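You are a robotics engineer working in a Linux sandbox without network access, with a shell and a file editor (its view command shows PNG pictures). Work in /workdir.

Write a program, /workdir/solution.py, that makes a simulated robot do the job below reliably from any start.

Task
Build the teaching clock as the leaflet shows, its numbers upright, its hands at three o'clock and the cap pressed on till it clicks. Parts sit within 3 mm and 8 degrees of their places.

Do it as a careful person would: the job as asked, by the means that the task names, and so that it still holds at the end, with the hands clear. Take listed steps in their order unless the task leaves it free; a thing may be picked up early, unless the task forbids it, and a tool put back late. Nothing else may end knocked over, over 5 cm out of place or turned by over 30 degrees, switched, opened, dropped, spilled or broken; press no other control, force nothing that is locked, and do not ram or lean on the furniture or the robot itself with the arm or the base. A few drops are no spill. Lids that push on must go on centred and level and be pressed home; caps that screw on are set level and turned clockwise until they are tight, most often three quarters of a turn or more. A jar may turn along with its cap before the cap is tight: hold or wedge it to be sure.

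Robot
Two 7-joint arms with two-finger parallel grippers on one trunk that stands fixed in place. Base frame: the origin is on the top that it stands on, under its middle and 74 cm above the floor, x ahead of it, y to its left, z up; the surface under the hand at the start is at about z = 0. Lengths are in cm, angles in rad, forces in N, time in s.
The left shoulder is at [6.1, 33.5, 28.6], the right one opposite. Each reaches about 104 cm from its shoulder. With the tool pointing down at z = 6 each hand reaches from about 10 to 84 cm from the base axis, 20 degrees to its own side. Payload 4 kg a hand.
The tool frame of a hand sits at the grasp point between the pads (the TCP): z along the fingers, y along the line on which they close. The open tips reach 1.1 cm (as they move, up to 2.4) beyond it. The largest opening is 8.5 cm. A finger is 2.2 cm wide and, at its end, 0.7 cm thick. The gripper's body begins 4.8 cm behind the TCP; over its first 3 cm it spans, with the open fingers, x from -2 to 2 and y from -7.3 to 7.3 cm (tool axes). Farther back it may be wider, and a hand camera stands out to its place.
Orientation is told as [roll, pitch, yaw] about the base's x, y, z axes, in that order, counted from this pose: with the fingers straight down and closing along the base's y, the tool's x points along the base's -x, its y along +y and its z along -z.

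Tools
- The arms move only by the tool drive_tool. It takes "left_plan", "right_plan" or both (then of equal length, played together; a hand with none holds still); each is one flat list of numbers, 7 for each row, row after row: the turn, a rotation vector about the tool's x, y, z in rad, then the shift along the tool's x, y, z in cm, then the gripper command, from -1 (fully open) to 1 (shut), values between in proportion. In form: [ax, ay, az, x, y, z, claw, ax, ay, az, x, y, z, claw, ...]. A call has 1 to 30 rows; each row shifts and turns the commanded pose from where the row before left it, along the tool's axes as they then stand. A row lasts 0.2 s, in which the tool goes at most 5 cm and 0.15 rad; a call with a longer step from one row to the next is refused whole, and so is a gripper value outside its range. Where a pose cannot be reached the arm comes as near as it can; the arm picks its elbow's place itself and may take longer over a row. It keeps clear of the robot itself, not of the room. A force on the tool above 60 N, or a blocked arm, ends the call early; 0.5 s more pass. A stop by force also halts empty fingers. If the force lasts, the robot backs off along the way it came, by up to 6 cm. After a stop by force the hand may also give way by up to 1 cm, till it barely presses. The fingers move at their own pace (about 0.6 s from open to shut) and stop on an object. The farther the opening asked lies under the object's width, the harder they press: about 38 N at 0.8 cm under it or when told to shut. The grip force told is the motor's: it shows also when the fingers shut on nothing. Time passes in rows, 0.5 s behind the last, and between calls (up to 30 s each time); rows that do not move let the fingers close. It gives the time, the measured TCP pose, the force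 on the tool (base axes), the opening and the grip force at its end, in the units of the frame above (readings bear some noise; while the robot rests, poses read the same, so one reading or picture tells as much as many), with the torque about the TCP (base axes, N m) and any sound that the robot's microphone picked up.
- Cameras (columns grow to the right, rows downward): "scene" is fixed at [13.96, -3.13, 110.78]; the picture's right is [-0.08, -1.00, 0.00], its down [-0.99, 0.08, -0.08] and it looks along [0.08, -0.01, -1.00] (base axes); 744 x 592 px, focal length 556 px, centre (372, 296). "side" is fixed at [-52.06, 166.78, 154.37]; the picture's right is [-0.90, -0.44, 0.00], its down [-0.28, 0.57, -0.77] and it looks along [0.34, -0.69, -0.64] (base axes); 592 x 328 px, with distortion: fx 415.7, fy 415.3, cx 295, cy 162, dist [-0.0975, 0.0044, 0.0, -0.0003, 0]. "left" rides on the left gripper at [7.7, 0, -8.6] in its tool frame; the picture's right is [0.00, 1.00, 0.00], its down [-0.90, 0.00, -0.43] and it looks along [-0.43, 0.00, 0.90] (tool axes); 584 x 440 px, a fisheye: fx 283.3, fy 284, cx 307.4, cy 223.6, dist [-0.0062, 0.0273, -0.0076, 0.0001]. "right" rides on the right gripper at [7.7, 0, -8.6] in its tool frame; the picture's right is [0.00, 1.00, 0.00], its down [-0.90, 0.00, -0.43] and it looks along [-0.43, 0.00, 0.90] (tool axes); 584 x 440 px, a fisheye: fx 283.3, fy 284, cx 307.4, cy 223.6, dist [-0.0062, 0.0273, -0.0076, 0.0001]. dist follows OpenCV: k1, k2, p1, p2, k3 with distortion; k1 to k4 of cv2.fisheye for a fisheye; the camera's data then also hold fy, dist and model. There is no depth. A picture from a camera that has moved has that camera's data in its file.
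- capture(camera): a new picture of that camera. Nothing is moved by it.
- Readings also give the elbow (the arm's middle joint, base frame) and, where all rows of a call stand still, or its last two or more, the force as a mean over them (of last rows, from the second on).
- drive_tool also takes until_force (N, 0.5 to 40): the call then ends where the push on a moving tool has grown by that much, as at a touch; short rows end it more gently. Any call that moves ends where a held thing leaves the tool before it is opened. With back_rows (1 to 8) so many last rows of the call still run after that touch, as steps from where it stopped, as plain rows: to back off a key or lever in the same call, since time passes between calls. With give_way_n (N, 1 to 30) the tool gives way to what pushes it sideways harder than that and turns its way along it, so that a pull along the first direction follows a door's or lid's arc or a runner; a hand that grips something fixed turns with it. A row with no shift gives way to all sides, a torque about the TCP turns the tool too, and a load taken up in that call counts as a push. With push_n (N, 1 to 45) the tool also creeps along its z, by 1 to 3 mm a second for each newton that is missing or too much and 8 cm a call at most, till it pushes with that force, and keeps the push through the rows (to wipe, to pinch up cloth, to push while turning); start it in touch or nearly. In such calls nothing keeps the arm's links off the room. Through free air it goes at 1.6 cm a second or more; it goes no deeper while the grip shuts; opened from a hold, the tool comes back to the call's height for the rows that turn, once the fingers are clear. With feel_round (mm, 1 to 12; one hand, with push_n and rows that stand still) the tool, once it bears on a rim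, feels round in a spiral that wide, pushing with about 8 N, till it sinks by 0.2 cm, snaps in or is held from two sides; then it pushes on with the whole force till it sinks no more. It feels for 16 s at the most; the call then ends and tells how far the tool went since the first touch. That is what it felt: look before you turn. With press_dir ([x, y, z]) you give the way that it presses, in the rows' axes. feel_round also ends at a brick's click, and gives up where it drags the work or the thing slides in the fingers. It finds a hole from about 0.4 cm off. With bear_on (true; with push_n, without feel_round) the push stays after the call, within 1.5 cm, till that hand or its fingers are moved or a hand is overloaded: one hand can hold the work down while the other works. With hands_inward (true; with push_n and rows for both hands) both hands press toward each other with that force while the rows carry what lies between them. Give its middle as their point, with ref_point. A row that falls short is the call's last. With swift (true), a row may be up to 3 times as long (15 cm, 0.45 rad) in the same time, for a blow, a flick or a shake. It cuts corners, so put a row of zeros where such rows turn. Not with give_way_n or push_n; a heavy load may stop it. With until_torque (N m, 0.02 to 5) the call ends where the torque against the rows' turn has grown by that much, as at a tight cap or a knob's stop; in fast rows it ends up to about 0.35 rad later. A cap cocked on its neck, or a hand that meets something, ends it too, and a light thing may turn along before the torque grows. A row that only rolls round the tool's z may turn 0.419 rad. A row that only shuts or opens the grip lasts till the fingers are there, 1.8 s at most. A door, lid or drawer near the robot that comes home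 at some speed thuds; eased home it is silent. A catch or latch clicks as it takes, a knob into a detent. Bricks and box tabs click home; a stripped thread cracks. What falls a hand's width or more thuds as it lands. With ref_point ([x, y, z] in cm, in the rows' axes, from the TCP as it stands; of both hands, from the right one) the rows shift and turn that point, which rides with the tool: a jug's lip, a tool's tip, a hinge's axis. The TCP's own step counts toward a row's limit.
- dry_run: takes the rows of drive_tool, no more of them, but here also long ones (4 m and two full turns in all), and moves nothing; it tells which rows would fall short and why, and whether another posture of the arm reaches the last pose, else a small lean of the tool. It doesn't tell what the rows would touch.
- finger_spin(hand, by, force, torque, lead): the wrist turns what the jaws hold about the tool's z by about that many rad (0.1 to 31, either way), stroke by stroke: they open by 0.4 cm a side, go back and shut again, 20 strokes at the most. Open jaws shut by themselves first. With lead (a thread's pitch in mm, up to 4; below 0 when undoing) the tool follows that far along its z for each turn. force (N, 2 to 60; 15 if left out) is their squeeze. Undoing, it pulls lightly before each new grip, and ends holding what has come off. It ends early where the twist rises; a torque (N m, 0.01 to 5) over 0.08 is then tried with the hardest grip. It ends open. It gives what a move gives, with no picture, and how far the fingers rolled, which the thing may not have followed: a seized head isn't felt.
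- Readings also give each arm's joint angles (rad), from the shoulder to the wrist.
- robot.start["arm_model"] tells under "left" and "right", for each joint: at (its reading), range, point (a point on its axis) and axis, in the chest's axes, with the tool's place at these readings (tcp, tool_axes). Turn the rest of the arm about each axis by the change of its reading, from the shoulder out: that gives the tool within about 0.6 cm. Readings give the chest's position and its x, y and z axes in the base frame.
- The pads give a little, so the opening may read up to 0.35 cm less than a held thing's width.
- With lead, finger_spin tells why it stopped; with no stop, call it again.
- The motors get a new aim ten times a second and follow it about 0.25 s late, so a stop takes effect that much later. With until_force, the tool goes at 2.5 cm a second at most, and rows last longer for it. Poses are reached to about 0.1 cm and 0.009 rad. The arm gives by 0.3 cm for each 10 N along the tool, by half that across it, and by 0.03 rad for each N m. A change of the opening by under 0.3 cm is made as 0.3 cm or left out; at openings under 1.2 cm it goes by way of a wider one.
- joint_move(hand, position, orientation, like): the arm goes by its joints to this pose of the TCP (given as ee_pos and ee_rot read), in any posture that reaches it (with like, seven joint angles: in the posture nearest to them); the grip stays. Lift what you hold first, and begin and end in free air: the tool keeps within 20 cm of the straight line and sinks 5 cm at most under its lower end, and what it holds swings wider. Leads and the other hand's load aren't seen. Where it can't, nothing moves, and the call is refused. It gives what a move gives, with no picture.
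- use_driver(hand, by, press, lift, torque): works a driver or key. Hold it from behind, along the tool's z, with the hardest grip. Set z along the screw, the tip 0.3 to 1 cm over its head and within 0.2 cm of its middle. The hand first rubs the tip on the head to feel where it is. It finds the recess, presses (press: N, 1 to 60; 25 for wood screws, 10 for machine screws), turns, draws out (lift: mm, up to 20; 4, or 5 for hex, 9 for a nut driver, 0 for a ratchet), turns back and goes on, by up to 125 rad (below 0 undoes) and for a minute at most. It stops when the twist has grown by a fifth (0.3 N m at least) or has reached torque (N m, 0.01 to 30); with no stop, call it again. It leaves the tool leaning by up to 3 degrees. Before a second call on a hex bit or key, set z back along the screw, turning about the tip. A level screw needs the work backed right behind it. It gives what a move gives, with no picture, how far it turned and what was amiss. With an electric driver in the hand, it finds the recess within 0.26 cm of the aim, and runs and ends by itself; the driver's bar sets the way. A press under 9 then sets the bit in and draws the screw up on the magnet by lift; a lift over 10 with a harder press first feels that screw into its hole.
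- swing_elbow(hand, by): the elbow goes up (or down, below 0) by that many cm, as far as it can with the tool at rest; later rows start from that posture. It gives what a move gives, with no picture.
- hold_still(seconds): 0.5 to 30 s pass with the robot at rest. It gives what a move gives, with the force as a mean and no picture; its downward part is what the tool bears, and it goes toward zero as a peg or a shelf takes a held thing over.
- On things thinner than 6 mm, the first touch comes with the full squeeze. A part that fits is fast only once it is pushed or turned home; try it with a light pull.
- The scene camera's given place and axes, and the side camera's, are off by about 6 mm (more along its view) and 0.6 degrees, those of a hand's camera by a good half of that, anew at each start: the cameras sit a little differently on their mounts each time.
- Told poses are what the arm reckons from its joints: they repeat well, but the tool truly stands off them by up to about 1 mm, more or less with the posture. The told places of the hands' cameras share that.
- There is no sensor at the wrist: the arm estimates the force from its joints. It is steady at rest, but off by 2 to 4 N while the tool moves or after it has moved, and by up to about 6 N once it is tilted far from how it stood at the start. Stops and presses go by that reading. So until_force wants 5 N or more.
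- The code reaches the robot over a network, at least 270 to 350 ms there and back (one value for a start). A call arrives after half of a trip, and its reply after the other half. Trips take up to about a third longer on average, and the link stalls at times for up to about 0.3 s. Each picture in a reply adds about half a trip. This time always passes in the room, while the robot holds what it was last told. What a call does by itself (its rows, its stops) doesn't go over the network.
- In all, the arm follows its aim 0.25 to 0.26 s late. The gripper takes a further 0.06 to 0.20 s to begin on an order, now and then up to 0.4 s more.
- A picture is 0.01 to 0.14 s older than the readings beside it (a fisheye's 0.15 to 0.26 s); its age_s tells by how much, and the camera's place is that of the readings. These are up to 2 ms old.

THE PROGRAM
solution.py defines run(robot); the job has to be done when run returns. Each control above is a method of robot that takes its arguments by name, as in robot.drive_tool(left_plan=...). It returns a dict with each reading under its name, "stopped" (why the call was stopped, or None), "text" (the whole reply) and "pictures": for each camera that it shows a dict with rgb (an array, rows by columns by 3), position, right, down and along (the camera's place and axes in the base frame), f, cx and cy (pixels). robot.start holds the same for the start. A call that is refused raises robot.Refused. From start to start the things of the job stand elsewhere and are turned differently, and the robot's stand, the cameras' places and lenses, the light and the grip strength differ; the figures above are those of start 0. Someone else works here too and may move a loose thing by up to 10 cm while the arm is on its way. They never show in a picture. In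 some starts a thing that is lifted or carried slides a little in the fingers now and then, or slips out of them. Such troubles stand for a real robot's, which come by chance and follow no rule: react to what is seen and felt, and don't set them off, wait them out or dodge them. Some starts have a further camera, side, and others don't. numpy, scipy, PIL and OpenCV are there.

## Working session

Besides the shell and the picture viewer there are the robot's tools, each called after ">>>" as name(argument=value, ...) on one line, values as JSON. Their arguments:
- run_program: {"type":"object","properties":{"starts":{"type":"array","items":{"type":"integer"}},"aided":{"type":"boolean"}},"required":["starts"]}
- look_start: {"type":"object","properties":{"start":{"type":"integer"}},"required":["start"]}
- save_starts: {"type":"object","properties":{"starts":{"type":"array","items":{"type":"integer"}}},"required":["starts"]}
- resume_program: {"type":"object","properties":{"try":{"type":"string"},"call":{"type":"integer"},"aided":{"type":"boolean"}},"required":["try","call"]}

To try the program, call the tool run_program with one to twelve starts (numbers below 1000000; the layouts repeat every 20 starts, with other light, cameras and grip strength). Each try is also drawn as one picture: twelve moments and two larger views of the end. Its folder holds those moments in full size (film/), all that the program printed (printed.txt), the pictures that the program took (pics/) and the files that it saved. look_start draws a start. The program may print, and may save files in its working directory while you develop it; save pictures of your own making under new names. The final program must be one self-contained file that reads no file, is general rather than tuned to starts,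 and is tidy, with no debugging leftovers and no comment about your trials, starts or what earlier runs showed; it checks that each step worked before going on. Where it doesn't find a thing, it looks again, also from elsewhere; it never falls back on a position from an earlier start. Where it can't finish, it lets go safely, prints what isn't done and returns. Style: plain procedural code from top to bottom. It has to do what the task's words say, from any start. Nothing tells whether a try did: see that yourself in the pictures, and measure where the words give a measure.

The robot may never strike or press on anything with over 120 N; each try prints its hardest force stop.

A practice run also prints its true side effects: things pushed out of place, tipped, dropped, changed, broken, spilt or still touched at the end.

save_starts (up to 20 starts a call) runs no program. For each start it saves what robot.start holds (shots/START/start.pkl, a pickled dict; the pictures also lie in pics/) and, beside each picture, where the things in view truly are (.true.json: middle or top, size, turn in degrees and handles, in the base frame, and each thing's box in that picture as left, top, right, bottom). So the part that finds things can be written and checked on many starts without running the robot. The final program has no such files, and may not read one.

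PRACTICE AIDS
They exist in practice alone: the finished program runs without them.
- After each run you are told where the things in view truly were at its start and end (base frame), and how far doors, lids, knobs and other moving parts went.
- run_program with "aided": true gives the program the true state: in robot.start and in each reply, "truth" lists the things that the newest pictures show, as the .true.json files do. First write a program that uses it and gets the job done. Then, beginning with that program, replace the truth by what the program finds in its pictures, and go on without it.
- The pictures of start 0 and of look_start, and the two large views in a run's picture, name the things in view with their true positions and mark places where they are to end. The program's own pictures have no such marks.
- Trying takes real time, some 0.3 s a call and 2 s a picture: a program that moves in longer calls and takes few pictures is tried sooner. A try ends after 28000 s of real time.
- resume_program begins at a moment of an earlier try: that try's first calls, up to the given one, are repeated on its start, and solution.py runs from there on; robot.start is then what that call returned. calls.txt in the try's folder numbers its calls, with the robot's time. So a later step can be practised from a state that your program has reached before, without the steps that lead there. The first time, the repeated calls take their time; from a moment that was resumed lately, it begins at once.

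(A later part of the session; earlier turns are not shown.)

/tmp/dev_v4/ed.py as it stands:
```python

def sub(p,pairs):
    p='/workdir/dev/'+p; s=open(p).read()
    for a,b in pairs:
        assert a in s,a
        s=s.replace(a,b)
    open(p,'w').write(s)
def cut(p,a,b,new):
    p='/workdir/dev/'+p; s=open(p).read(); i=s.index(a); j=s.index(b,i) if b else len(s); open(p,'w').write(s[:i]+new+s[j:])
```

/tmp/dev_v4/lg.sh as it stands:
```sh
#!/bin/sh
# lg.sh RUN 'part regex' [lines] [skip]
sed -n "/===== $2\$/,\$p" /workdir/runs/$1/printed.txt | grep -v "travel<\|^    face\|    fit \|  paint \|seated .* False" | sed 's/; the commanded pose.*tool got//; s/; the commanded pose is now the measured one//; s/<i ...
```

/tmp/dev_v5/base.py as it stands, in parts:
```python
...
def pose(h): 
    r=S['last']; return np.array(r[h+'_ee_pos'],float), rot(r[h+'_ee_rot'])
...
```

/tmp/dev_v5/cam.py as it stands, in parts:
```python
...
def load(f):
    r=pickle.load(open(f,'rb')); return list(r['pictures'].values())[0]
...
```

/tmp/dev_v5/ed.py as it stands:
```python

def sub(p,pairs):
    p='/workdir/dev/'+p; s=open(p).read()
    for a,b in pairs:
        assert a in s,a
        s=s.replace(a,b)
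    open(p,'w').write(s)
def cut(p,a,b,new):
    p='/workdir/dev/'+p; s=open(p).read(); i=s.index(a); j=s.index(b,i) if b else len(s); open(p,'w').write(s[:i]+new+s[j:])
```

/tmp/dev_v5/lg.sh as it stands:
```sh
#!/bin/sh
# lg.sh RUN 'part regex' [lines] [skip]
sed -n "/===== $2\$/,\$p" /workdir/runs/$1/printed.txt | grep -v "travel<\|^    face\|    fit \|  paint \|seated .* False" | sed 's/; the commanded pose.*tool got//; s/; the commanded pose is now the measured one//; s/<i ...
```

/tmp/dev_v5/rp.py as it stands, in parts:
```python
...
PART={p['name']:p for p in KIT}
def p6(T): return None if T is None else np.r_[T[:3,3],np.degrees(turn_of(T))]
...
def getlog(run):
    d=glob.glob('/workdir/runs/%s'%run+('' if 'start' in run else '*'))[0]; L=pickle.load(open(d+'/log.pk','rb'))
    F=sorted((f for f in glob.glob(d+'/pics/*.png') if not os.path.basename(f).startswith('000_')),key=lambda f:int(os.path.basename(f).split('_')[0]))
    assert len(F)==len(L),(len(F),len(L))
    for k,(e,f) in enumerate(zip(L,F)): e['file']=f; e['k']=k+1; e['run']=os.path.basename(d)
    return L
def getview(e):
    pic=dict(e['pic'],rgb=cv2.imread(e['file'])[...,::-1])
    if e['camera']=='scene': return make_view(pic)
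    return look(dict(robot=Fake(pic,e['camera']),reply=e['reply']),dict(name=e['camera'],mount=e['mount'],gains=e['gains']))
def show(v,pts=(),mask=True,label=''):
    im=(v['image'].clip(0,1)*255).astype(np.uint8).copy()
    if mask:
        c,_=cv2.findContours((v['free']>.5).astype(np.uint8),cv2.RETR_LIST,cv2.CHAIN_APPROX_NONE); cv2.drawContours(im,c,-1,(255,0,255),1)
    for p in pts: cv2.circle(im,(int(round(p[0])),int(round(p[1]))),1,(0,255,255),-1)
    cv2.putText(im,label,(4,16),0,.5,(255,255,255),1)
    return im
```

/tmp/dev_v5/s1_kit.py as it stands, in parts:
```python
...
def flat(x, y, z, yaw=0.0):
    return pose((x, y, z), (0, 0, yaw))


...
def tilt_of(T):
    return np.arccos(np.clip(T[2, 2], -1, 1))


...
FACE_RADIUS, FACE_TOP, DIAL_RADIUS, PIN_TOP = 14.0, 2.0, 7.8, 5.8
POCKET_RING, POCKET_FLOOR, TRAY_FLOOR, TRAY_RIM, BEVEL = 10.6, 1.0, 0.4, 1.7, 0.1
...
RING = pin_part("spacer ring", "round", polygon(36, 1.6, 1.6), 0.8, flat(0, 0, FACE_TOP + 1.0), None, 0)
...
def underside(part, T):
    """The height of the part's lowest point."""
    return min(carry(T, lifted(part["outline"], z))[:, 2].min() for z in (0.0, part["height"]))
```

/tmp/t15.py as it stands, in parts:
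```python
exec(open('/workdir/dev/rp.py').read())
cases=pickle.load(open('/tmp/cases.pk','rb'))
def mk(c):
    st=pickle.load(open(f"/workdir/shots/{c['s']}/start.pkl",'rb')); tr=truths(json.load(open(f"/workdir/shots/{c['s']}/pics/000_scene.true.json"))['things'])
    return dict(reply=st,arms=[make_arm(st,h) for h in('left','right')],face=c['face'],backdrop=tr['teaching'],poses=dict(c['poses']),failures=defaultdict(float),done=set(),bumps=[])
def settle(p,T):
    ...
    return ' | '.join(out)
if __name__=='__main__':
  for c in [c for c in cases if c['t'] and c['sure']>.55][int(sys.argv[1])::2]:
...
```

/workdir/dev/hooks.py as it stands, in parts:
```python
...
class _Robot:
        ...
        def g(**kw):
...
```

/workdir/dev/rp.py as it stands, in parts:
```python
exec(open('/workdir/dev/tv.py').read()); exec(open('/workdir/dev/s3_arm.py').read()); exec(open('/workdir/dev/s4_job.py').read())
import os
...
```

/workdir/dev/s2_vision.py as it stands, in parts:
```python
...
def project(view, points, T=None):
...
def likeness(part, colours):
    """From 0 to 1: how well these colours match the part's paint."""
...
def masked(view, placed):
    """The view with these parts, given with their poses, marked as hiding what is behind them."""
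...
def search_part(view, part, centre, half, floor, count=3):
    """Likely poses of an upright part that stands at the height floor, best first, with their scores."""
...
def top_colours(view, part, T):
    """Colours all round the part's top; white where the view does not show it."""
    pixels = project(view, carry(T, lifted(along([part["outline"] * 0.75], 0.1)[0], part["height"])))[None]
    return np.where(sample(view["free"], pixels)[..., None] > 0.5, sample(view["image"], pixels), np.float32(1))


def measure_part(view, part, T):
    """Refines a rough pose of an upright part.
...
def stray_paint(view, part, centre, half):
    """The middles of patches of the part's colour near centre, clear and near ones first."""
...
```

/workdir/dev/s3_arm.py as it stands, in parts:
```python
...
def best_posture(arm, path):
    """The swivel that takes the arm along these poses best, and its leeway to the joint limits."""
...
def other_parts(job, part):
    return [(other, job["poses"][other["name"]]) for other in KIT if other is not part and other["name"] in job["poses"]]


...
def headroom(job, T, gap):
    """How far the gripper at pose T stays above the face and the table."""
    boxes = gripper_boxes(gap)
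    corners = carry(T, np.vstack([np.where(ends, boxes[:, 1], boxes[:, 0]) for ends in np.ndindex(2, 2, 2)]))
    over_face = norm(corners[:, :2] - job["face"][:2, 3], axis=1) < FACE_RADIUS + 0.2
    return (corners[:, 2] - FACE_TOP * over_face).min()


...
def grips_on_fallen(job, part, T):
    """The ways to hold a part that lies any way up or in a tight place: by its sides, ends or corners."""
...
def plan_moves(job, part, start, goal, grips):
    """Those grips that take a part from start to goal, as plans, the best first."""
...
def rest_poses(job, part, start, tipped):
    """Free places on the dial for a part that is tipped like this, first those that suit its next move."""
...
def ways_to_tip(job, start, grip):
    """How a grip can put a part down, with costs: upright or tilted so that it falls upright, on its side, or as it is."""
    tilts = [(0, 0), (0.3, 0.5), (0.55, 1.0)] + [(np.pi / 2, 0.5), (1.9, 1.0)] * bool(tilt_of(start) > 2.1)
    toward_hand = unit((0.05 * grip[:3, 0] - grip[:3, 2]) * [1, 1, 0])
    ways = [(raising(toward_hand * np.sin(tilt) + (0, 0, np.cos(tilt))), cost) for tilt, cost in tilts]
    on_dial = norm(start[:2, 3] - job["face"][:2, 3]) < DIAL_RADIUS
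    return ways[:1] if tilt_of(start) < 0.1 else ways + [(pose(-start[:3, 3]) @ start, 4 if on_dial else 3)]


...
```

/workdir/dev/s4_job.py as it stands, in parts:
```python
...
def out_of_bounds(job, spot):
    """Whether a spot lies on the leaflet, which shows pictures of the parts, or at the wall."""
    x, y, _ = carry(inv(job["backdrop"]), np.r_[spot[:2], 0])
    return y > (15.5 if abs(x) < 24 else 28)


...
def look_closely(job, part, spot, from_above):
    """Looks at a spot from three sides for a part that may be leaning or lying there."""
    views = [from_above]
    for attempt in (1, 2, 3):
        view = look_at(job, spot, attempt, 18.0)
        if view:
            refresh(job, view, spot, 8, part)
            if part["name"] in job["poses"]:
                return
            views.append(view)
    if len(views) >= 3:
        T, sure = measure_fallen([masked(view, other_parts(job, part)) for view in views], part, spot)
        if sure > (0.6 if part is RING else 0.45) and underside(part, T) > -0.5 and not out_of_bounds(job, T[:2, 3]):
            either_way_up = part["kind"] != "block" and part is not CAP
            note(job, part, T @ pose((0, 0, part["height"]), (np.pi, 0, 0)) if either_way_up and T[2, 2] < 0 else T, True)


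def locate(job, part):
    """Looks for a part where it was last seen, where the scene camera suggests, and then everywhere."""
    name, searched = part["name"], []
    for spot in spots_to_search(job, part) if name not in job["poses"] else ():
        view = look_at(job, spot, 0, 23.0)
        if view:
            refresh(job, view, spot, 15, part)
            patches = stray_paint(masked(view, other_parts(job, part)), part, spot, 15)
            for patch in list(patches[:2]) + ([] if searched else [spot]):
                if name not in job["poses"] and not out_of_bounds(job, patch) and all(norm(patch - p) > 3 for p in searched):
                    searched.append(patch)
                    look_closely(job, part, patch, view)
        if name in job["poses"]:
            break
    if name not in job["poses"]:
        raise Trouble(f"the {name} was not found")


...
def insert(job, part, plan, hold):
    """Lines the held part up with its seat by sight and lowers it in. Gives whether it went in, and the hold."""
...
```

```bash
cd /workdir; sed -n 1,30p /tmp/t15.py; cat > /tmp/t31.py <<'E'
src=open('/tmp/t15.py').read().split("if __name__")[0].replace("cases=pickle.load(open('/tmp/cases.pk','rb'))","").replace("bumps=[])","bumps=[],used=[])"); exec(src)
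from collections import Counter
def case(s,name,k,run='016'):
    F=[e for e in getlog(run+'_start%d'%s) if e['part']==name and any(f[0]==name for f in e.get('fallen',[]))]
    e=F[min(k,len(F)-1)]; T=e['fallen'][0][3][0]; p=PART[name]
    if p['kind']!='block' and T[2,2]<0: T=T@pose((0,0,p['height']),(np.pi,0,0))
    job=mk(dict(s=s,face=e['face'],poses=e['poses'])); job['poses'][name]=T
    return job,p,T
if __name__=='__main__':
  for s,name in ((3,'block 6'),(7,'block 9'),(9,'block 3')):
    job,part,start=case(s,name,1)
    G=grips_on_fallen(job,part,start); P=plan_moves(job,part,start,start,G)
    print(name,Counter(g['side'][1:] for g in G),Counter(g['side'][1:] for g in P))
    for grip in P:
        for tipped, cost in ways_to_tip(job, start, grip["grip"])[2:3]:
            tool = pose((*job["face"][:2, 3], FACE_TOP - underside(part, tipped))) @ tipped @ grip["grip"]
            lean, gap = np.pi - tilt_of(tool), max(0.15 - headroom(job, tool, grip["width"] + 0.8), 0)
            fb = abs(tool[2, 1])
            if gap<0.6: print('  ',grip['way'][1:],'lean %.2f gap %.2f lim %.2f'%(lean,gap,0.6-.4*fb), len(list(rest_poses(job,part,start,tipped))), max([best_posture(grip["arm"], [start @ grip["grip"], rest @ grip["grip"]])[1] for rest in rest_poses(job,part,start,tipped)]).round(2))
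E
python3 /tmp/t31.py
```

```text
exec(open('/workdir/dev/rp.py').read())
cases=pickle.load(open('/tmp/cases.pk','rb'))
def mk(c):
    st=pickle.load(open(f"/workdir/shots/{c['s']}/start.pkl",'rb')); tr=truths(json.load(open(f"/workdir/shots/{c['s']}/pics/000_scene.true.json"))['things'])
    return dict(reply=st,arms=[make_arm(st,h) for h in('left','right')],face=c['face'],backdrop=tr['teaching'],poses=dict(c['poses']),failures=defaultdict(float),done=set(),bumps=[])
def settle(p,T):
    t=tilt_of(T)
    if t<.75: T=flat(*T[:3,3],heading(T))
    elif t>2.4: T=flat(*T[:3,3],yaw_of(T))@pose(turn=(np.pi,0,0))
    else:
        o=p['outline']; n=unit(np.roll(o,-1,0)-o)[:,::-1]*[1,-1]; k=np.argmin(n@T[2,:2]); d=T[:3,:3]@np.r_[-n[k],0]
        R=raising(d)@T; R[:3,3]=T[:3,3]; T=R
    return raised(T,FACE_TOP-underside(p,T))
def play(job,p,T):
    out=[]
    for _ in range(4):
        job['poses'][p['name']]=T; t0=time.time()
        if p['kind']!='block' and tilt_of(T)<.6 or tilt_of(T)<.01:
            if plan_moves(job,p,T,seat_for(job,p,T),grips_on(job,p)): out.append('SEAT'); break
        pl=plan_rest(job,p)
        if not pl: out.append('NONE(%.0fs)'%(time.time()-t0)); break
        out.append('%s%s p%.2f ->%.0f (%.0fs)'%(pl['side'][1][0],'E' if pl['side'][2]>=len(p['pinches']) else 's',pl['way'][3],np.degrees(tilt_of(pl['goal'])),time.time()-t0)); T=settle(p,pl['goal'])
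    return ' | '.join(out)
if __name__=='__main__':
  for c in [c for c in cases if c['t'] and c['sure']>.55][int(sys.argv[1])::2]:
    p=PART[c['name']]; T=c['T']
    if p['kind']!='block' and T[2,2]<0: T=T@pose((0,0,p['height']),(np.pi,0,0))
    print(c['s'],c['name'][-8:],round(np.degrees(tilt_of(T))),play(mk(c),p,T),flush=True)
block 6 Counter({('left', 4): 24, ('right', 4): 24, ('left', 5): 24, ('right', 5): 24, ('left', 2): 10, ('right', 2): 10, ('left', 3): 10, ('right', 3): 10, ('left', 6): 10, ('right', 6): 10, ('left', 7): 10, ('right', 7): 10, ('left', 8): 10, ('right', 8): 10, ('left', 9): 10, ('right', 9): 10, ('left', 10): 10, ('right', 10): 10, ('left', 11): 10, ('right', 11): 10}) Counter({('right', 5): 24, ('right', 4): 20, ('left', 5): 19, ('left', 4): 16})
   ('left', 4, 0, 0.2) lean 1.02 gap 0.53 lim 0.26 64 0.35
   ('left', 4, 0, -0.2) lean 1.02 gap 0.32 lim 0.26 64 0.35
   ('left', 5, 0, 0.2) lean 1.02 gap 0.55 lim 0.26 64 0.35
   ('left', 4, -0.25, 0.2) lean 1.02 gap 0.31 lim 0.26 64 0.35
   ('left', 4, -0.25, -0.2) lean 1.02 gap 0.10 lim 0.26 64 0.35
   ('left', 5, 0, -0.2) lean 1.02 gap 0.34 lim 0.26 64 0.35
   ('right', 4, 0, 0.2) lean 1.02 gap 0.53 lim 0.26 64 0.12
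   ('right', 4, 0, -0.2) lean 1.02 gap 0.32 lim 0.26 64 0.12
   ('left', 4, -0.25, 0.6) lean 1.02 gap 0.51 lim 0.26 64 0.35
   ('left', 5, 0.25, 0.2) lean 1.02 gap 0.39 lim 0.26 64 0.08
   ('left', 5, 0.25, -0.2) lean 1.02 gap 0.18 lim 0.26 64 0.08
   ('left', 4, -0.5, 0.6) lean 1.02 gap 0.35 lim 0.26 64 0.35
   ('left', 4, -0.5, 0.2) lean 1.02 gap 0.14 lim 0.26 64 0.35
   ('left', 4, -0.5, -0.2) lean 1.02 gap 0.00 lim 0.26 64 0.35
   ('right', 5, 0, -0.2) lean 1.02 gap 0.34 lim 0.26 64 0.35
   ('right', 5, 0, 0.2) lean 1.02 gap 0.55 lim 0.26 64 0.35
   ('left', 4, -0.5, -0.6) lean 1.02 gap 0.00 lim 0.26 64 0.35
   ('left', 4, -0.25, -0.6) lean 1.02 gap 0.00 lim 0.26 64 0.35
   ('right', 4, -0.25, 0.2) lean 1.02 gap 0.31 lim 0.26 64 0.24
   ('right', 4, -0.25, -0.2) lean 1.02 gap 0.10 lim 0.26 64 0.25
   ('left', 5, 0.25, 0.6) lean 1.02 gap 0.60 lim 0.26 64 0.07
   ('left', 5, 0.5, 0.6) lean 1.02 gap 0.41 lim 0.26 64 0.08
   ('left', 5, 0.5, 0.2) lean 1.02 gap 0.20 lim 0.26 64 0.07
   ('left', 5, 0.5, -0.2) lean 1.02 gap 0.00 lim 0.26 64 0.07
   ('left', 4, 0, -0.6) lean 1.02 gap 0.11 lim 0.26 64 0.35
   ('right', 5, -0.25, -0.2) lean 1.02 gap 0.11 lim 0.26 64 0.35
   ('right', 5, -0.25, 0.2) lean 1.02 gap 0.32 lim 0.26 64 0.35
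   ('right', 4, -0.25, 0.6) lean 1.02 gap 0.51 lim 0.26 64 0.24
   ('left', 5, 0.5, -0.6) lean 1.02 gap 0.00 lim 0.26 64 0.08
   ('right', 5, 0.25, -0.2) lean 1.02 gap 0.18 lim 0.26 64 0.35
   ('right', 5, 0.25, 0.2) lean 1.02 gap 0.39 lim 0.26 64 0.35
   ('left', 5, 0.25, -0.6) lean 1.02 gap 0.00 lim 0.26 64 0.09
   ('right', 4, -0.5, -0.2) lean 1.02 gap 0.00 lim 0.26 64 0.35
   ('right', 4, -0.5, 0.2) lean 1.02 gap 0.14 lim 0.26 64 0.35
   ('right', 4, -0.5, 0.6) lean 1.02 gap 0.35 lim 0.26 64 0.35
   ('right', 4, -0.5, -0.6) lean 1.02 gap 0.00 lim 0.26 64 0.35
   ('right', 4, -0.25, -0.6) lean 1.02 gap 0.00 lim 0.26 64 0.25
   ('left', 4, 0.25, -0.2) lean 1.02 gap 0.20 lim 0.26 64 0.12
   ('left', 4, 0.25, 0.2) lean 1.02 gap 0.41 lim 0.26 64 0.11
   ('right', 5, -0.25, 0.6) lean 1.02 gap 0.53 lim 0.26 64 0.35
   ('right', 5, 0.25, 0.6) lean 1.02 gap 0.60 lim 0.26 64 0.35
   ('right', 4, 0.25, 0.2) lean 1.02 gap 0.41 lim 0.26 64 0.09
   ('right', 5, -0.5, -0.2) lean 1.02 gap 0.00 lim 0.26 64 0.35
   ('right', 5, -0.5, 0.2) lean 1.02 gap 0.15 lim 0.26 64 0.35
   ('right', 5, -0.5, 0.6) lean 1.02 gap 0.36 lim 0.26 64 0.35
   ('right', 4, 0.25, -0.2) lean 1.02 gap 0.20 lim 0.26 64 0.09
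   ('left', 5, 0, -0.6) lean 1.02 gap 0.14 lim 0.26 64 0.35
   ('right', 5, -0.5, -0.6) lean 1.02 gap 0.00 lim 0.26 64 0.35
   ('right', 5, 0.5, -0.2) lean 1.02 gap 0.00 lim 0.26 64 0.35
   ('right', 5, 0.5, 0.2) lean 1.02 gap 0.20 lim 0.26 64 0.35
   ('right', 5, 0.5, 0.6) lean 1.02 gap 0.41 lim 0.26 64 0.35
   ('right', 5, 0.25, -0.6) lean 1.02 gap 0.00 lim 0.26 64 0.35
   ('right', 5, -0.25, -0.6) lean 1.02 gap 0.00 lim 0.26 64 0.35
   ('right', 5, 0.5, -0.6) lean 1.02 gap 0.00 lim 0.26 64 0.35
   ('left', 5, 0.8, 0.2) lean 1.02 gap 0.06 lim 0.26 64 0.35
   ('left', 5, -0.25, -0.2) lean 1.02 gap 0.11 lim 0.26 64 0.12
   ('left', 5, -0.25, 0.2) lean 1.02 gap 0.32 lim 0.26 64 0.11
   ('right', 4, 0, -0.6) lean 1.02 gap 0.11 lim 0.26 64 0.12
   ('left', 5, 0.8, -0.2) lean 1.02 gap 0.00 lim 0.26 64 0.35
   ('left', 4, 0.25, -0.6) lean 1.02 gap 0.00 lim 0.26 64 0.13
   ('left', 5, 0.8, -0.6) lean 1.02 gap 0.00 lim 0.26 64 0.35
   ('right', 5, 0, -0.6) lean 1.02 gap 0.14 lim 0.26 64 0.35
   ('right', 4, 0.25, -0.6) lean 1.02 gap 0.00 lim 0.26 64 0.09
   ('right', 5, 0.8, -0.2) lean 1.02 gap 0.00 lim 0.26 64 0.35
   ('right', 5, 0.8, -0.6) lean 1.02 gap 0.00 lim 0.26 64 0.35
   ('right', 5, 0.8, 0.2) lean 1.02 gap 0.06 lim 0.26 64 0.35
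   ('left', 5, -0.25, -0.6) lean 1.02 gap 0.00 lim 0.26 64 0.13
   ('right', 4, 0.5, 0.6) lean 1.02 gap 0.42 lim 0.26 64 0.09
   ('right', 4, 0.5, 0.2) lean 1.02 gap 0.21 lim 0.26 64 0.09
   ('right', 4, 0.5, -0.2) lean 1.02 gap 0.00 lim 0.26 64 0.09
   ('left', 5, 0.8, 0.6) lean 1.02 gap 0.27 lim 0.26 64 0.35
   ('right', 4, 0.5, -0.6) lean 1.02 gap 0.00 lim 0.26 64 0.1
   ('right', 5, 0.8, 0.6) lean 1.02 gap 0.27 lim 0.26 64 0.35
block 9 Counter({('left', 4): 24, ('right', 4): 24, ('left', 5): 24, ('right', 5): 24, ('left', 2): 10, ('right', 2): 10, ('left', 3): 10, ('right', 3): 10}) Counter({('right', 5): 24, ('left', 5): 20, ('right', 4): 20, ('left', 4): 16})
   ('left', 5, 0, 0.2) lean 1.02 gap 0.44 lim 0.26 64 0.35
   ('left', 4, 0, 0.2) lean 1.02 gap 0.42 lim 0.26 64 0.35
   ('left', 5, 0.25, 0.6) lean 1.02 gap 0.48 lim 0.26 64 0.35
   ('left', 5, 0, -0.2) lean 1.02 gap 0.23 lim 0.26 64 0.35
   ('left', 5, 0.25, 0.2) lean 1.02 gap 0.27 lim 0.26 64 0.35
   ('left', 4, 0, -0.2) lean 1.02 gap 0.21 lim 0.26 64 0.35
   ('left', 4, -0.25, 0.2) lean 1.02 gap 0.19 lim 0.26 64 0.35
   ('left', 4, -0.25, 0.6) lean 1.02 gap 0.40 lim 0.26 64 0.35
   ('right', 4, 0, 0.2) lean 1.02 gap 0.42 lim 0.26 64 0.13
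   ('left', 5, 0.5, -0.2) lean 1.02 gap 0.00 lim 0.26 64 0.01
   ('left', 5, 0.5, 0.6) lean 1.02 gap 0.29 lim 0.26 64 0.01
   ('left', 5, 0.5, 0.2) lean 1.02 gap 0.08 lim 0.26 64 0.01
   ('left', 5, 0.25, -0.2) lean 1.02 gap 0.07 lim 0.26 64 0.32
   ('right', 5, 0, 0.2) lean 1.02 gap 0.44 lim 0.26 64 0.35
   ('left', 4, -0.5, 0.2) lean 1.02 gap 0.02 lim 0.26 64 0.35
   ('left', 4, -0.5, 0.6) lean 1.02 gap 0.23 lim 0.26 64 0.35
   ('right', 4, -0.25, 0.2) lean 1.02 gap 0.19 lim 0.26 64 0.28
   ('left', 4, -0.25, -0.2) lean 1.02 gap 0.00 lim 0.26 64 0.35
   ('right', 4, 0, -0.2) lean 1.02 gap 0.21 lim 0.26 64 0.14
   ('left', 4, -0.5, -0.2) lean 1.02 gap 0.00 lim 0.26 64 0.35
   ('right', 4, -0.25, 0.6) lean 1.02 gap 0.40 lim 0.26 64 0.27
   ('left', 5, -0.25, 0.2) lean 1.02 gap 0.20 lim 0.26 64 0.13
   ('left', 5, -0.25, 0.6) lean 1.02 gap 0.41 lim 0.26 64 0.13
   ('right', 5, 0, -0.2) lean 1.02 gap 0.23 lim 0.26 64 0.35
   ('right', 5, -0.25, 0.2) lean 1.02 gap 0.20 lim 0.26 64 0.35
   ('right', 5, -0.25, 0.6) lean 1.02 gap 0.41 lim 0.26 64 0.35
   ('right', 5, 0.25, 0.2) lean 1.02 gap 0.27 lim 0.26 64 0.35
   ('right', 5, 0.25, 0.6) lean 1.02 gap 0.48 lim 0.26 64 0.35
   ('right', 4, -0.5, 0.2) lean 1.02 gap 0.02 lim 0.26 64 0.35
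   ('right', 4, -0.5, 0.6) lean 1.02 gap 0.23 lim 0.26 64 0.35
   ('right', 4, -0.25, -0.2) lean 1.02 gap 0.00 lim 0.26 64 0.28
   ('right', 4, -0.5, -0.2) lean 1.02 gap 0.00 lim 0.26 64 0.35
   ('left', 4, 0.25, 0.2) lean 1.02 gap 0.29 lim 0.26 64 0.13
   ('left', 5, 0, -0.6) lean 1.02 gap 0.02 lim 0.26 64 0.35
   ('left', 4, 0.25, 0.6) lean 1.02 gap 0.50 lim 0.26 64 0.13
   ('left', 5, -0.25, -0.2) lean 1.02 gap 0.00 lim 0.26 64 0.14
   ('right', 4, 0.25, 0.6) lean 1.02 gap 0.50 lim 0.26 64 0.23
   ('right', 5, -0.5, 0.2) lean 1.02 gap 0.03 lim 0.26 64 0.35
   ('right', 5, -0.5, 0.6) lean 1.02 gap 0.24 lim 0.26 64 0.35
   ('right', 4, 0.25, 0.2) lean 1.02 gap 0.29 lim 0.26 64 0.23
   ('right', 5, -0.25, -0.2) lean 1.02 gap 0.00 lim 0.26 64 0.35
   ('right', 5, 0.25, -0.2) lean 1.02 gap 0.07 lim 0.26 64 0.35
   ('left', 4, 0, -0.6) lean 1.02 gap 0.00 lim 0.26 64 0.35
   ('right', 5, 0.5, 0.2) lean 1.02 gap 0.08 lim 0.26 64 0.35
   ('right', 5, 0.5, 0.6) lean 1.02 gap 0.29 lim 0.26 64 0.35
   ('right', 5, -0.5, -0.2) lean 1.02 gap 0.00 lim 0.26 64 0.35
   ('right', 5, 0.5, -0.2) lean 1.02 gap 0.00 lim 0.26 64 0.35
   ('left', 5, 0.5, -0.6) lean 1.02 gap 0.00 lim 0.26 64 0.02
   ('left', 4, 0.25, -0.2) lean 1.02 gap 0.08 lim 0.26 64 0.14
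   ('left', 5, 0.25, -0.6) lean 1.02 gap 0.00 lim 0.26 64 0.25
   ('right', 4, 0.25, -0.2) lean 1.02 gap 0.08 lim 0.26 64 0.22
   ('left', 4, -0.25, -0.6) lean 1.02 gap 0.00 lim 0.26 64 0.35
   ('left', 4, -0.5, -0.6) lean 1.02 gap 0.00 lim 0.26 64 0.35
   ('right', 4, 0, -0.6) lean 1.02 gap 0.00 lim 0.26 64 0.14
   ('left', 5, 0.8, 0.6) lean 1.02 gap 0.15 lim 0.26 64 0.35
   ('left', 5, 0.8, 0.2) lean 1.02 gap 0.00 lim 0.26 64 0.35
   ('left', 5, 0.8, -0.2) lean 1.02 gap 0.00 lim 0.26 64 0.35
   ('right', 5, 0, -0.6) lean 1.02 gap 0.02 lim 0.26 64 0.35
   ('right', 4, 0.5, 0.6) lean 1.02 gap 0.30 lim 0.26 64 0.1
   ('right', 4, 0.5, 0.2) lean 1.02 gap 0.09 lim 0.26 64 0.1
   ('right', 4, -0.25, -0.6) lean 1.02 gap 0.00 lim 0.26 64 0.28
   ('right', 4, -0.5, -0.6) lean 1.02 gap 0.00 lim 0.26 64 0.35
   ('right', 4, 0.5, -0.2) lean 1.02 gap 0.00 lim 0.26 64 0.1
   ('left', 5, -0.25, -0.6) lean 1.02 gap 0.00 lim 0.26 64 0.15
   ('right', 5, -0.25, -0.6) lean 1.02 gap 0.00 lim 0.26 64 0.35
   ('right', 5, 0.25, -0.6) lean 1.02 gap 0.00 lim 0.26 64 0.35
   ('right', 5, -0.5, -0.6) lean 1.02 gap 0.00 lim 0.26 64 0.35
   ('right', 5, 0.5, -0.6) lean 1.02 gap 0.00 lim 0.26 64 0.35
   ('left', 4, 0.25, -0.6) lean 1.02 gap 0.00 lim 0.26 64 0.15
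   ('right', 4, 0.25, -0.6) lean 1.02 gap 0.00 lim 0.26 64 0.22
   ('left', 5, 0.8, -0.6) lean 1.02 gap 0.00 lim 0.26 64 0.35
   ('right', 5, 0.8, -0.2) lean 1.02 gap 0.00 lim 0.26 64 0.35
   ('right', 5, 0.8, 0.2) lean 1.02 gap 0.00 lim 0.26 64 0.35
   ('right', 5, 0.8, 0.6) lean 1.02 gap 0.15 lim 0.26 64 0.35
   ('right', 4, 0.5, -0.6) lean 1.02 gap 0.00 lim 0.26 64 0.11
   ('right', 5, 0.8, -0.6) lean 1.02 gap 0.00 lim 0.26 64 0.35
block 3 Counter({('left', 6): 24, ('right', 6): 24, ('left', 7): 24, ('right', 7): 24, ('left', 0): 10, ('right', 0): 10, ('left', 1): 10, ('right', 1): 10, ('left', 4): 10, ('right', 4): 10, ('left', 5): 10, ('right', 5): 10, ('left', 12): 10, ('right', 12): 10, ('left', 13): 10, ('right', 13): 10}) Counter({('right', 6): 24, ('left', 7): 20, ('right', 7): 20, ('left', 6): 16})
   ('left', 7, 0, -0.2) lean 1.02 gap 0.41 lim 0.26 64 -0.04
   ('left', 7, 0, -0.6) lean 1.02 gap 0.21 lim 0.26 64 -0.03
   ('right', 6, 0, -0.2) lean 1.02 gap 0.41 lim 0.26 64 0.0
   ('right', 6, 0, -0.6) lean 1.02 gap 0.20 lim 0.26 64 0.01
   ('left', 6, 0, -0.6) lean 1.02 gap 0.20 lim 0.26 64 0.35
   ('left', 6, 0, -0.2) lean 1.02 gap 0.41 lim 0.26 64 0.35
   ('left', 7, 0.25, 0.2) lean 1.02 gap 0.47 lim 0.26 64 0.35
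   ('left', 7, 0.25, -0.2) lean 1.02 gap 0.26 lim 0.26 64 0.35
   ('left', 7, 0.25, -0.6) lean 1.02 gap 0.06 lim 0.26 64 0.35
   ('right', 7, 0, -0.6) lean 1.02 gap 0.21 lim 0.26 64 0.35
   ('right', 7, 0, -0.2) lean 1.02 gap 0.41 lim 0.26 64 0.35
   ('right', 6, -0.25, -0.6) lean 1.02 gap 0.00 lim 0.26 64 0.35
   ('right', 6, -0.25, -0.2) lean 1.02 gap 0.18 lim 0.26 64 0.35
   ('right', 6, -0.25, 0.2) lean 1.02 gap 0.39 lim 0.26 64 0.35
   ('right', 6, -0.25, 0.6) lean 1.02 gap 0.60 lim 0.26 64 0.35
   ('right', 6, 0.25, 0.2) lean 1.02 gap 0.48 lim 0.26 64 -0.02
   ('right', 6, 0.25, -0.2) lean 1.02 gap 0.27 lim 0.26 64 -0.01
   ('right', 6, 0.25, -0.6) lean 1.02 gap 0.06 lim 0.26 64 -0.01
   ('left', 6, -0.25, -0.6) lean 1.02 gap 0.00 lim 0.26 64 0.35
   ('left', 6, -0.25, -0.2) lean 1.02 gap 0.18 lim 0.26 64 0.35
   ('left', 6, -0.25, 0.2) lean 1.02 gap 0.39 lim 0.26 64 0.35
   ('left', 6, -0.25, 0.6) lean 1.02 gap 0.60 lim 0.26 64 0.35
   ('left', 7, 0.5, 0.6) lean 1.02 gap 0.49 lim 0.26 64 0.29
   ('left', 7, 0.5, 0.2) lean 1.02 gap 0.28 lim 0.26 64 0.25
   ('left', 7, 0.5, -0.2) lean 1.02 gap 0.07 lim 0.26 64 0.2
   ('left', 7, 0.5, -0.6) lean 1.02 gap 0.00 lim 0.26 64 0.16
   ('left', 7, -0.25, -0.6) lean 1.02 gap 0.00 lim 0.26 64 0.01
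   ('left', 7, -0.25, -0.2) lean 1.02 gap 0.18 lim 0.26 64 0.03
   ('left', 7, -0.25, 0.2) lean 1.02 gap 0.39 lim 0.26 64 0.06
   ('right', 7, -0.25, -0.6) lean 1.02 gap 0.00 lim 0.26 64 0.35
   ('right', 7, -0.25, -0.2) lean 1.02 gap 0.18 lim 0.26 64 0.35
   ('right', 7, -0.25, 0.2) lean 1.02 gap 0.39 lim 0.26 64 0.35
   ('right', 7, 0.25, -0.6) lean 1.02 gap 0.06 lim 0.26 64 0.35
   ('right', 7, 0.25, -0.2) lean 1.02 gap 0.26 lim 0.26 64 0.35
   ('right', 7, 0.25, 0.2) lean 1.02 gap 0.47 lim 0.26 64 0.35
   ('right', 6, 0.5, 0.6) lean 1.02 gap 0.49 lim 0.26 64 0.17
   ('right', 6, 0.5, 0.2) lean 1.02 gap 0.28 lim 0.26 64 0.13
   ('right', 6, 0.5, -0.2) lean 1.02 gap 0.07 lim 0.26 64 0.1
   ('right', 6, 0.5, -0.6) lean 1.02 gap 0.00 lim 0.26 64 0.09
   ('left', 6, -0.5, -0.6) lean 1.02 gap 0.00 lim 0.26 64 0.35
   ('left', 6, -0.5, -0.2) lean 1.02 gap 0.01 lim 0.26 64 0.35
   ('left', 6, -0.5, 0.2) lean 1.02 gap 0.21 lim 0.26 64 0.35
   ('left', 6, -0.5, 0.6) lean 1.02 gap 0.42 lim 0.26 64 0.35
   ('left', 6, 0.25, -0.6) lean 1.02 gap 0.06 lim 0.26 64 0.25
   ('left', 6, 0.25, -0.2) lean 1.02 gap 0.27 lim 0.26 64 0.25
   ('left', 6, 0.25, 0.2) lean 1.02 gap 0.48 lim 0.26 64 0.24
   ('left', 7, 0.8, -0.2) lean 1.02 gap 0.00 lim 0.26 64 -0.05
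   ('right', 7, -0.5, -0.6) lean 1.02 gap 0.00 lim 0.26 64 0.35
   ('right', 7, -0.5, -0.2) lean 1.02 gap 0.01 lim 0.26 64 0.35
   ('right', 7, -0.5, 0.2) lean 1.02 gap 0.22 lim 0.26 64 0.35
   ('right', 7, -0.5, 0.6) lean 1.02 gap 0.43 lim 0.26 64 0.35
   ('right', 6, -0.5, 0.6) lean 1.02 gap 0.42 lim 0.26 64 0.27
   ('right', 6, -0.5, 0.2) lean 1.02 gap 0.21 lim 0.26 64 0.26
   ('right', 6, -0.5, -0.2) lean 1.02 gap 0.01 lim 0.26 64 0.24
   ('right', 6, -0.5, -0.6) lean 1.02 gap 0.00 lim 0.26 64 0.23
   ('left', 7, 0.8, -0.6) lean 1.02 gap 0.00 lim 0.26 64 -0.05
   ('left', 7, 0.8, 0.2) lean 1.02 gap 0.12 lim 0.26 64 -0.05
   ('right', 7, 0.5, 0.6) lean 1.02 gap 0.49 lim 0.26 64 0.27
   ('right', 7, 0.5, 0.2) lean 1.02 gap 0.28 lim 0.26 64 0.26
   ('right', 7, 0.5, -0.2) lean 1.02 gap 0.07 lim 0.26 64 0.24
   ('right', 7, 0.5, -0.6) lean 1.02 gap 0.00 lim 0.26 64 0.23
   ('left', 7, 0.8, 0.6) lean 1.02 gap 0.33 lim 0.26 64 -0.06
   ('right', 6, 0.8, 0.2) lean 1.02 gap 0.12 lim 0.26 64 0.0
   ('right', 6, 0.8, -0.2) lean 1.02 gap 0.00 lim 0.26 64 0.01
   ('right', 6, 0.8, 0.6) lean 1.02 gap 0.33 lim 0.26 64 0.0
   ('right', 6, 0.8, -0.6) lean 1.02 gap 0.00 lim 0.26 64 0.01
```

```bash
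cd /workdir; python3 - <<'E'
exec(open('/workdir/dev/ed.py').read())
sub('s3_arm.py',[('''    return ways[:1] if tilt_of(start) < 0.1 else ways + [(pose(-start[:3, 3]) @ start, 4 if on_dial else 3)]''',
'''    as_it_is = (pose(-start[:3, 3]) @ start, 3 if not on_dial else 4 if start[0, 2] > -0.9 else 12)
    return ways[:1] if tilt_of(start) < 0.1 else ways + [as_it_is]''')])
E
dev/lg.sh 016_start15 'spacer ring' 60 | cut -c1-140
```

```text
===== spacer ring
 plan spacer ring [40.6 23.03 0.4 0. 0. 0. ] 327 [('l', 5, 0.15, 0, -1.52, 1.4), ('l', 3, 0.15, 0, -1.51, 1.4)]
 #666 PIC119 left look<pick<put_in
 saw spacer ring [40.66 22.97 0.4 0. 0. 0. ] 
 #668 l pick<put_in [40.52 23.12 3.08] F [3.8 2.6 3.2] gap 4.67 0.1 
 #669 l set_gap<pick<put_in [40.55 23.14 3.12] F [3.9 2.6 3.5] gap 3.04 31.7 
 pick ok
 #670 l transport<put_in<b [33.91 7.41 9.31] F [5. 3.2 1.3] gap 4.45 0.0 
 DROP spacer ring 5 9 [34.02 7.24 6.59 0.04 0.16 0.1 ]
 #671 l set_gap<let_go<put_in [33.94 7.44 9.33] F [5.1 3.3 1.4] gap 4.03 0.1 
 #672 l let_go<put_in [33.96 7.41 12.47] F [3.7 3.5 0.3] gap 4.03 0.1 
 #676 PIC120 left look<look_down<look_at<locate
 TRUTH spacer ring ([39.9, 15.6, 0.4], -58.0, 0, [0.0, 0.8])
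 saw spacer ring None 
 #679 PIC121 left look<look_down<look_at<look_closely
 saw spacer ring [39.77 15.93 0.4 0. 0. -0. ] 
 plan spacer ring [39.77 15.93 0.4 0. 0. -0. ] 90 [('l', 18, 0.15, 0, -1.39, 1.4), ('l', 20, 0.15, 0, -1.37, 1.4)]
 #683 PIC122 left look<pick<put_in
 saw spacer ring None 
 pick FAILED
 #687 PIC123 left look<look_down<look_at<locate
 saw spacer ring None 
 #690 PIC124 left look<look_down<look_at<look_closely
 saw spacer ring None 
 #694 PIC125 left look<look_down<look_at<look_closely
 saw spacer ring None 
 #698 PIC126 left look<look_down<look_at<look_closely
 saw spacer ring None 
 FALLEN spacer ring [ 36.59 16.39 0.97 -16.96 -54.57 -146.93] tilt 42.0 0.33
 #702 PIC127 left look<look_down<look_at<look_closely
 saw spacer ring None 
 #706 PIC128 left look<look_down<look_at<look_closely
 saw spacer ring None 
 #710 PIC129 left look<look_down<look_at<look_closely
 saw spacer ring None 
 FALLEN spacer ring [ 33.08 16.47 1.04 -53.88 69.77 72.01] tilt 81.0 0.21
 #714 PIC130 left look<look_down<look_at<look_closely
 saw spacer ring None 
 #718 PIC131 left look<look_down<look_at<look_closely
 saw spacer ring None 
 #722 PIC132 left look<look_down<look_at<look_closely
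 saw spacer ring None 
 FALLEN spacer ring [ 39.92 15.86 0.99 117.75 122.76 -31.42] tilt 158.0 0.59
 #725 PIC133 scene scene_view<spots_to_search<locate
 #728 PIC134 right look<look_down<look_at<locate
 saw spacer ring None 
 #732 PIC135 right look<look_down<look_at<look_closely
 saw spacer ring None 
 #737 PIC136 left look<look_down<look_at<look_closely
 saw spacer ring None 
 #741 PIC137 left look<look_down<look_at<look_closely
 saw spacer ring None 
 FALLEN spacer ring [ -6.36 3.11 5.51 -16.13 68.31 -101.04] tilt 60.0 0.25
 #746 PIC138 right look<look_down<look_at<look_closely
 saw spacer ring None 
 #750 PIC139 right look<look_down<look_at<look_closely
 saw spacer ring None 
 #755 PIC140 left look<look_down<look_at<look_closely
 saw spacer ring None 
 FALLEN spacer ring [ -6.85 5.23 7.26 62.75 -68.02 117.8 ] tilt 73.0 0.23
```

```bash
cd /workdir; cat > /tmp/t32.py <<'E'
exec(open('/workdir/dev/rp.py').read())
L=getlog('016_start15')
ims=[]
for k in (120,121,122,124,130,131):
    e=L[k-1]; v=getview(e); c=project(v,np.array([39.9,15.6,0.4])).astype(int)
    im=cv2.copyMakeBorder(show(v,mask=False),100,100,100,100,0)[c[1]:c[1]+200,c[0]:c[0]+200]
    ims.append(cv2.resize(im,None,fx=1.6,fy=1.6))
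cv2.imwrite('/tmp/o.png',np.vstack([np.hstack(ims[:3]),np.hstack(ims[3:])])[...,::-1])
E
python3 /tmp/t32.py
```

```text
(no output)
```

View /tmp/o.png

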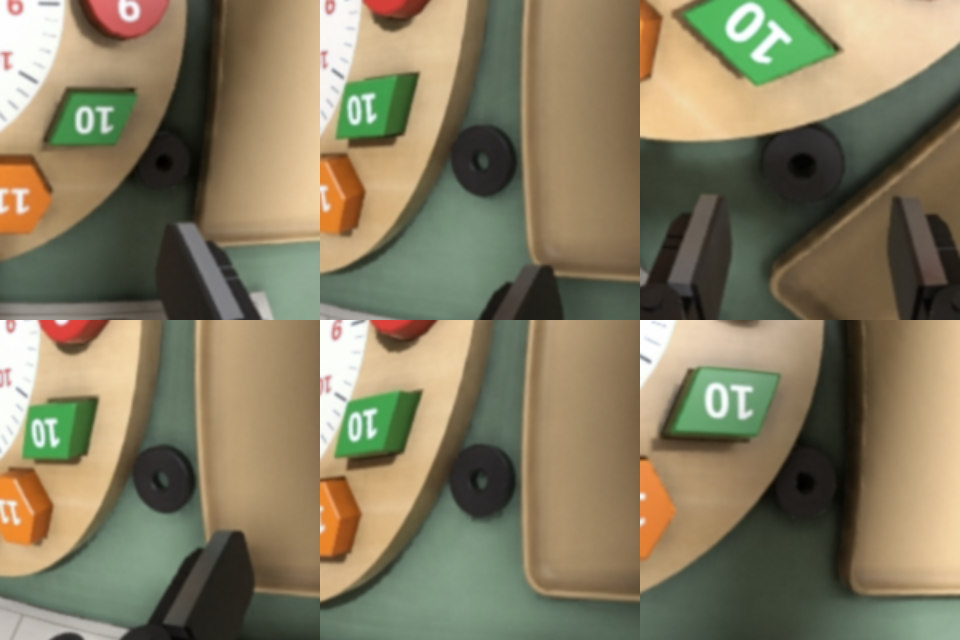

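```bash
cd /workdir; cat > /tmp/t33.py <<'E'
exec(open('/workdir/dev/rp.py').read())
L=getlog('016_start15')
for k in (120,121,122,123,124,125,126,130,131,132):
    e=L[k-1]; v=getview(e); job=dict(face=e['face'],backdrop=e['face'])
    r=search_part(v,RING,np.array([38,15.]),10,TRAY_FLOOR,2)
    T,sure,rim=measure_part(v,RING,flat(39.9,15.6,0.4))
    print(k,[(p6(T)[:2].round(1).tolist(),round(float(s),2)) for T,s in r],'meas',p6(T)[:3].round(2),round(sure,2),round(rim,2), 'oob',out_of_bounds(job,T[:2,3]), likeness(RING,top_colours(v,RING,T)).mean().round(2))
E
python3 /tmp/t33.py
```

```text
120 [([39.8, 15.4], 0.53), ([46.6, 7.4], 0.26)] meas [39.8  15.42  0.34] 0.66 0.56 oob False 0.87
121 [([39.8, 16.1], 0.75), ([46.5, 21.6], 0.27)] meas [39.82 15.76  0.11] 1.08 0.98 oob False 1.0
122 [([39.8, 15.5], 0.66)] meas [39.81 15.58  0.3 ] 0.68 0.58 oob False 1.0
123 [([39.9, 15.6], 0.66), ([36.9, 16.6], 0.25)] meas [39.86 15.67  0.38] 0.98 0.88 oob False 1.0
124 [([39.6, 16.1], 0.74)] meas [39.79 15.74  0.08] 1.1 1.0 oob False 1.0
125 [([39.9, 15.4], 0.61)] meas [39.88 15.47  0.31] 0.79 0.69 oob False 1.0
126 [([39.5, 15.4], 0.46)] meas [39.68 15.49  0.22] 0.79 0.69 oob False 0.87
130 [([39.9, 16.1], 0.73)] meas [39.87 15.73  0.13] 1.06 0.96 oob False 1.0
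131 [([40.0, 15.4], 0.52)] meas [39.96 15.43  0.33] 0.5 0.4 oob False 0.92
132 [([39.6, 15.4], 0.53)] meas [39.74 15.44  0.31] 0.79 0.69 oob False 0.89
```

```bash
cd /workdir; python3 - <<'E'
exec(open('/workdir/dev/ed.py').read())
sub('s4_job.py',[('''            patches = stray_paint(masked(view, other_parts(job, part)), part, spot, 15)
            for patch in list(patches[:2]) + ([] if searched else [spot]):
''','''            patches = list(stray_paint(masked(view, other_parts(job, part)), part, spot, 15)[:2])
            if not searched:
                patches.insert(0 if job["failures"][name] >= 2 else 2, spot)
            for patch in patches:
'''),
('''T[2, 2] < 0 else T, True)
''','''T[2, 2] < 0 else T, True)
        else:
            job["failures"][part["name"]] = 0
''')])
E
sed -n "/===== minute hand\$/,/===== cap/p" runs/016_start4/printed.txt | grep -E "REST|TRUTH|FALLEN|plan |pick (ok|FA)|DROP|insert (T|F)|held|=====" | sed 's/  */ /g' | cut -c1-170 | head -60
```

```text
===== minute hand
 plan minute hand [ 29.87 -22.37 0.4 0. 0. 86.44] 93 [('r', 0, 0.15, 4, -1.37, 1.4), ('r', 1, -0.0, 0, -1.07, 1.4)]
 pick ok
 DROP minute hand 6 10 [26.36 -7.36 6.62 -0.29 0.07 48.53]
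 TRUTH minute hand ([32.6, -13.1, 0.9], 170.0, 180, [0.4, 1.4])
 plan minute hand [ 32.21 -15.71 0.4 0. 0. 79.64] 50 [('r', 1, 0.15, 0, -1.45, 1.4), ('r', 0, 0.15, 4, -1.21, 1.4)]
 pick ok
 TRUTH minute hand ([26.1, -8.2, 2.0], -101.0, 90, [-0.2, 4.2])
 FALLEN minute hand [ 27.17 -6.03 1.47 64.47 -89.67 -62.87] tilt 102.0 0.46
 REST minute hand [ 26.21 -5.88 1.26 -63. 62.63 -89.32] ('r', 9, 0.0, 0, 3.34, 1.4) ((-0.6,), array([27.36, 9.5 , 3.75]), 78)
 pick ok
 TRUTH minute hand ([26.7, 11.6, 3.3], 90.0, 90, [0.6, 6.1])
 FALLEN minute hand [26.2 9. 3.57 74.99 66.35 73.8 ] tilt 91.0 0.46
 REST minute hand [ 27.2 8.99 3.55 -63.71 -71.68 64.45] ('l', 8, 0.0, 0, 2.79, 1.4) ((-0.6,), array([17.37, 9.45, 3.8 ]), 89)
 pick FAILED
 FALLEN minute hand [26.25 9.31 2.76 79.34 62.57 78.92] tilt 90.0 0.63
 REST minute hand [ 27.25 9.31 2.75 -59.06 -74.89 59.37] ('r', 8, 0.0, 4, 3.01, 1.4) ((0.6,), array([17.37, 9.55, 3.8 ]), 90)
 pick ok
 TRUTH minute hand ([16.7, 11.8, 3.3], 90.0, 90, [0.6, 6.1])
 FALLEN minute hand [ 16.24 14.41 3.76 -62.06 73.41 -62.23] tilt 90.0 0.93
 REST minute hand [ 16.24 14.41 3.76 -62.06 73.41 -62.23] ('l', 9, -0.25, 5, 4.51, 1.4) ((-0.6,), array([27.37, 9.5 , 3.79]), 90)
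 pick ok
 TRUTH minute hand ([26.9, 12.2, 3.3], -90.0, 90, [0.6, 6.1])
 FALLEN minute hand [26.42 9.59 3.75 61.82 73.38 62.52] tilt 90.0 0.88
 REST minute hand [26.42 9.59 3.75 61.82 73.38 62.52] ('l', 8, 0.0, 2, 4.49, 1.4) ((-0.6,), array([24.4 , 16.54, 3.79]), 90)
 pick ok
 TRUTH minute hand ([21.8, 17.1, 3.3], 0.0, 90, [0.6, 6.1])
 FALLEN minute hand [ 24.48 17.64 3.7 10.6 121.99 -122.77] tilt 90.0 0.82
 REST minute hand [ 24.48 17.64 3.7 10.6 121.99 -122.77] ('l', 8, -0.5, 0, 5.8, 1.4) ((-0.6,), array([16.76, 13.95, 4.89]), 32)
 pick ok
 TRUTH minute hand ([17.3, 17.1, 2.5], -48.0, 0, [2.0, 3.0])
 plan minute hand [15.34 15.38 2. 0. 0. 42.31] 33 [('r', 2, 0.15, 0, 1.74, 0.5), ('r', 3, 0.15, 0, 2.03, 0.5)]
 pick ok
 TRUTH minute hand ([24.4, 11.9, 7.1], -90.0, 0, [6.6, 7.6])
 held [ 0.02 0.06 -0.08 -0.08 0.06 -0.02]
 TRUTH minute hand ([24.0, 13.1, 7.1], -75.0, 0, [6.6, 7.6])
 held [ 0.04 -0.09 -0.04 0.04 0.11 -0.39]
 insert True
 TRUTH minute hand ([24.1, 13.2, 4.2], -75.0, 6, [3.0, 5.3])
===== hour hand
 TRUTH hour hand ([21.9, 11.2, 2.5], -167.0, 0, [2.0, 3.0])
 plan hour hand [ 21.54 12.49 2. -0. 0.06 -76.59] 32 [('l', 2, 0.15, 0, -0.2, 1.37), ('l', 2, -0.0, 0, 0.28, 1.17)]
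 pick ok
 TRUTH hour hand ([21.5, 11.1, 2.5], 178.0, 0, [2.0, 3.0])
===== cap
```

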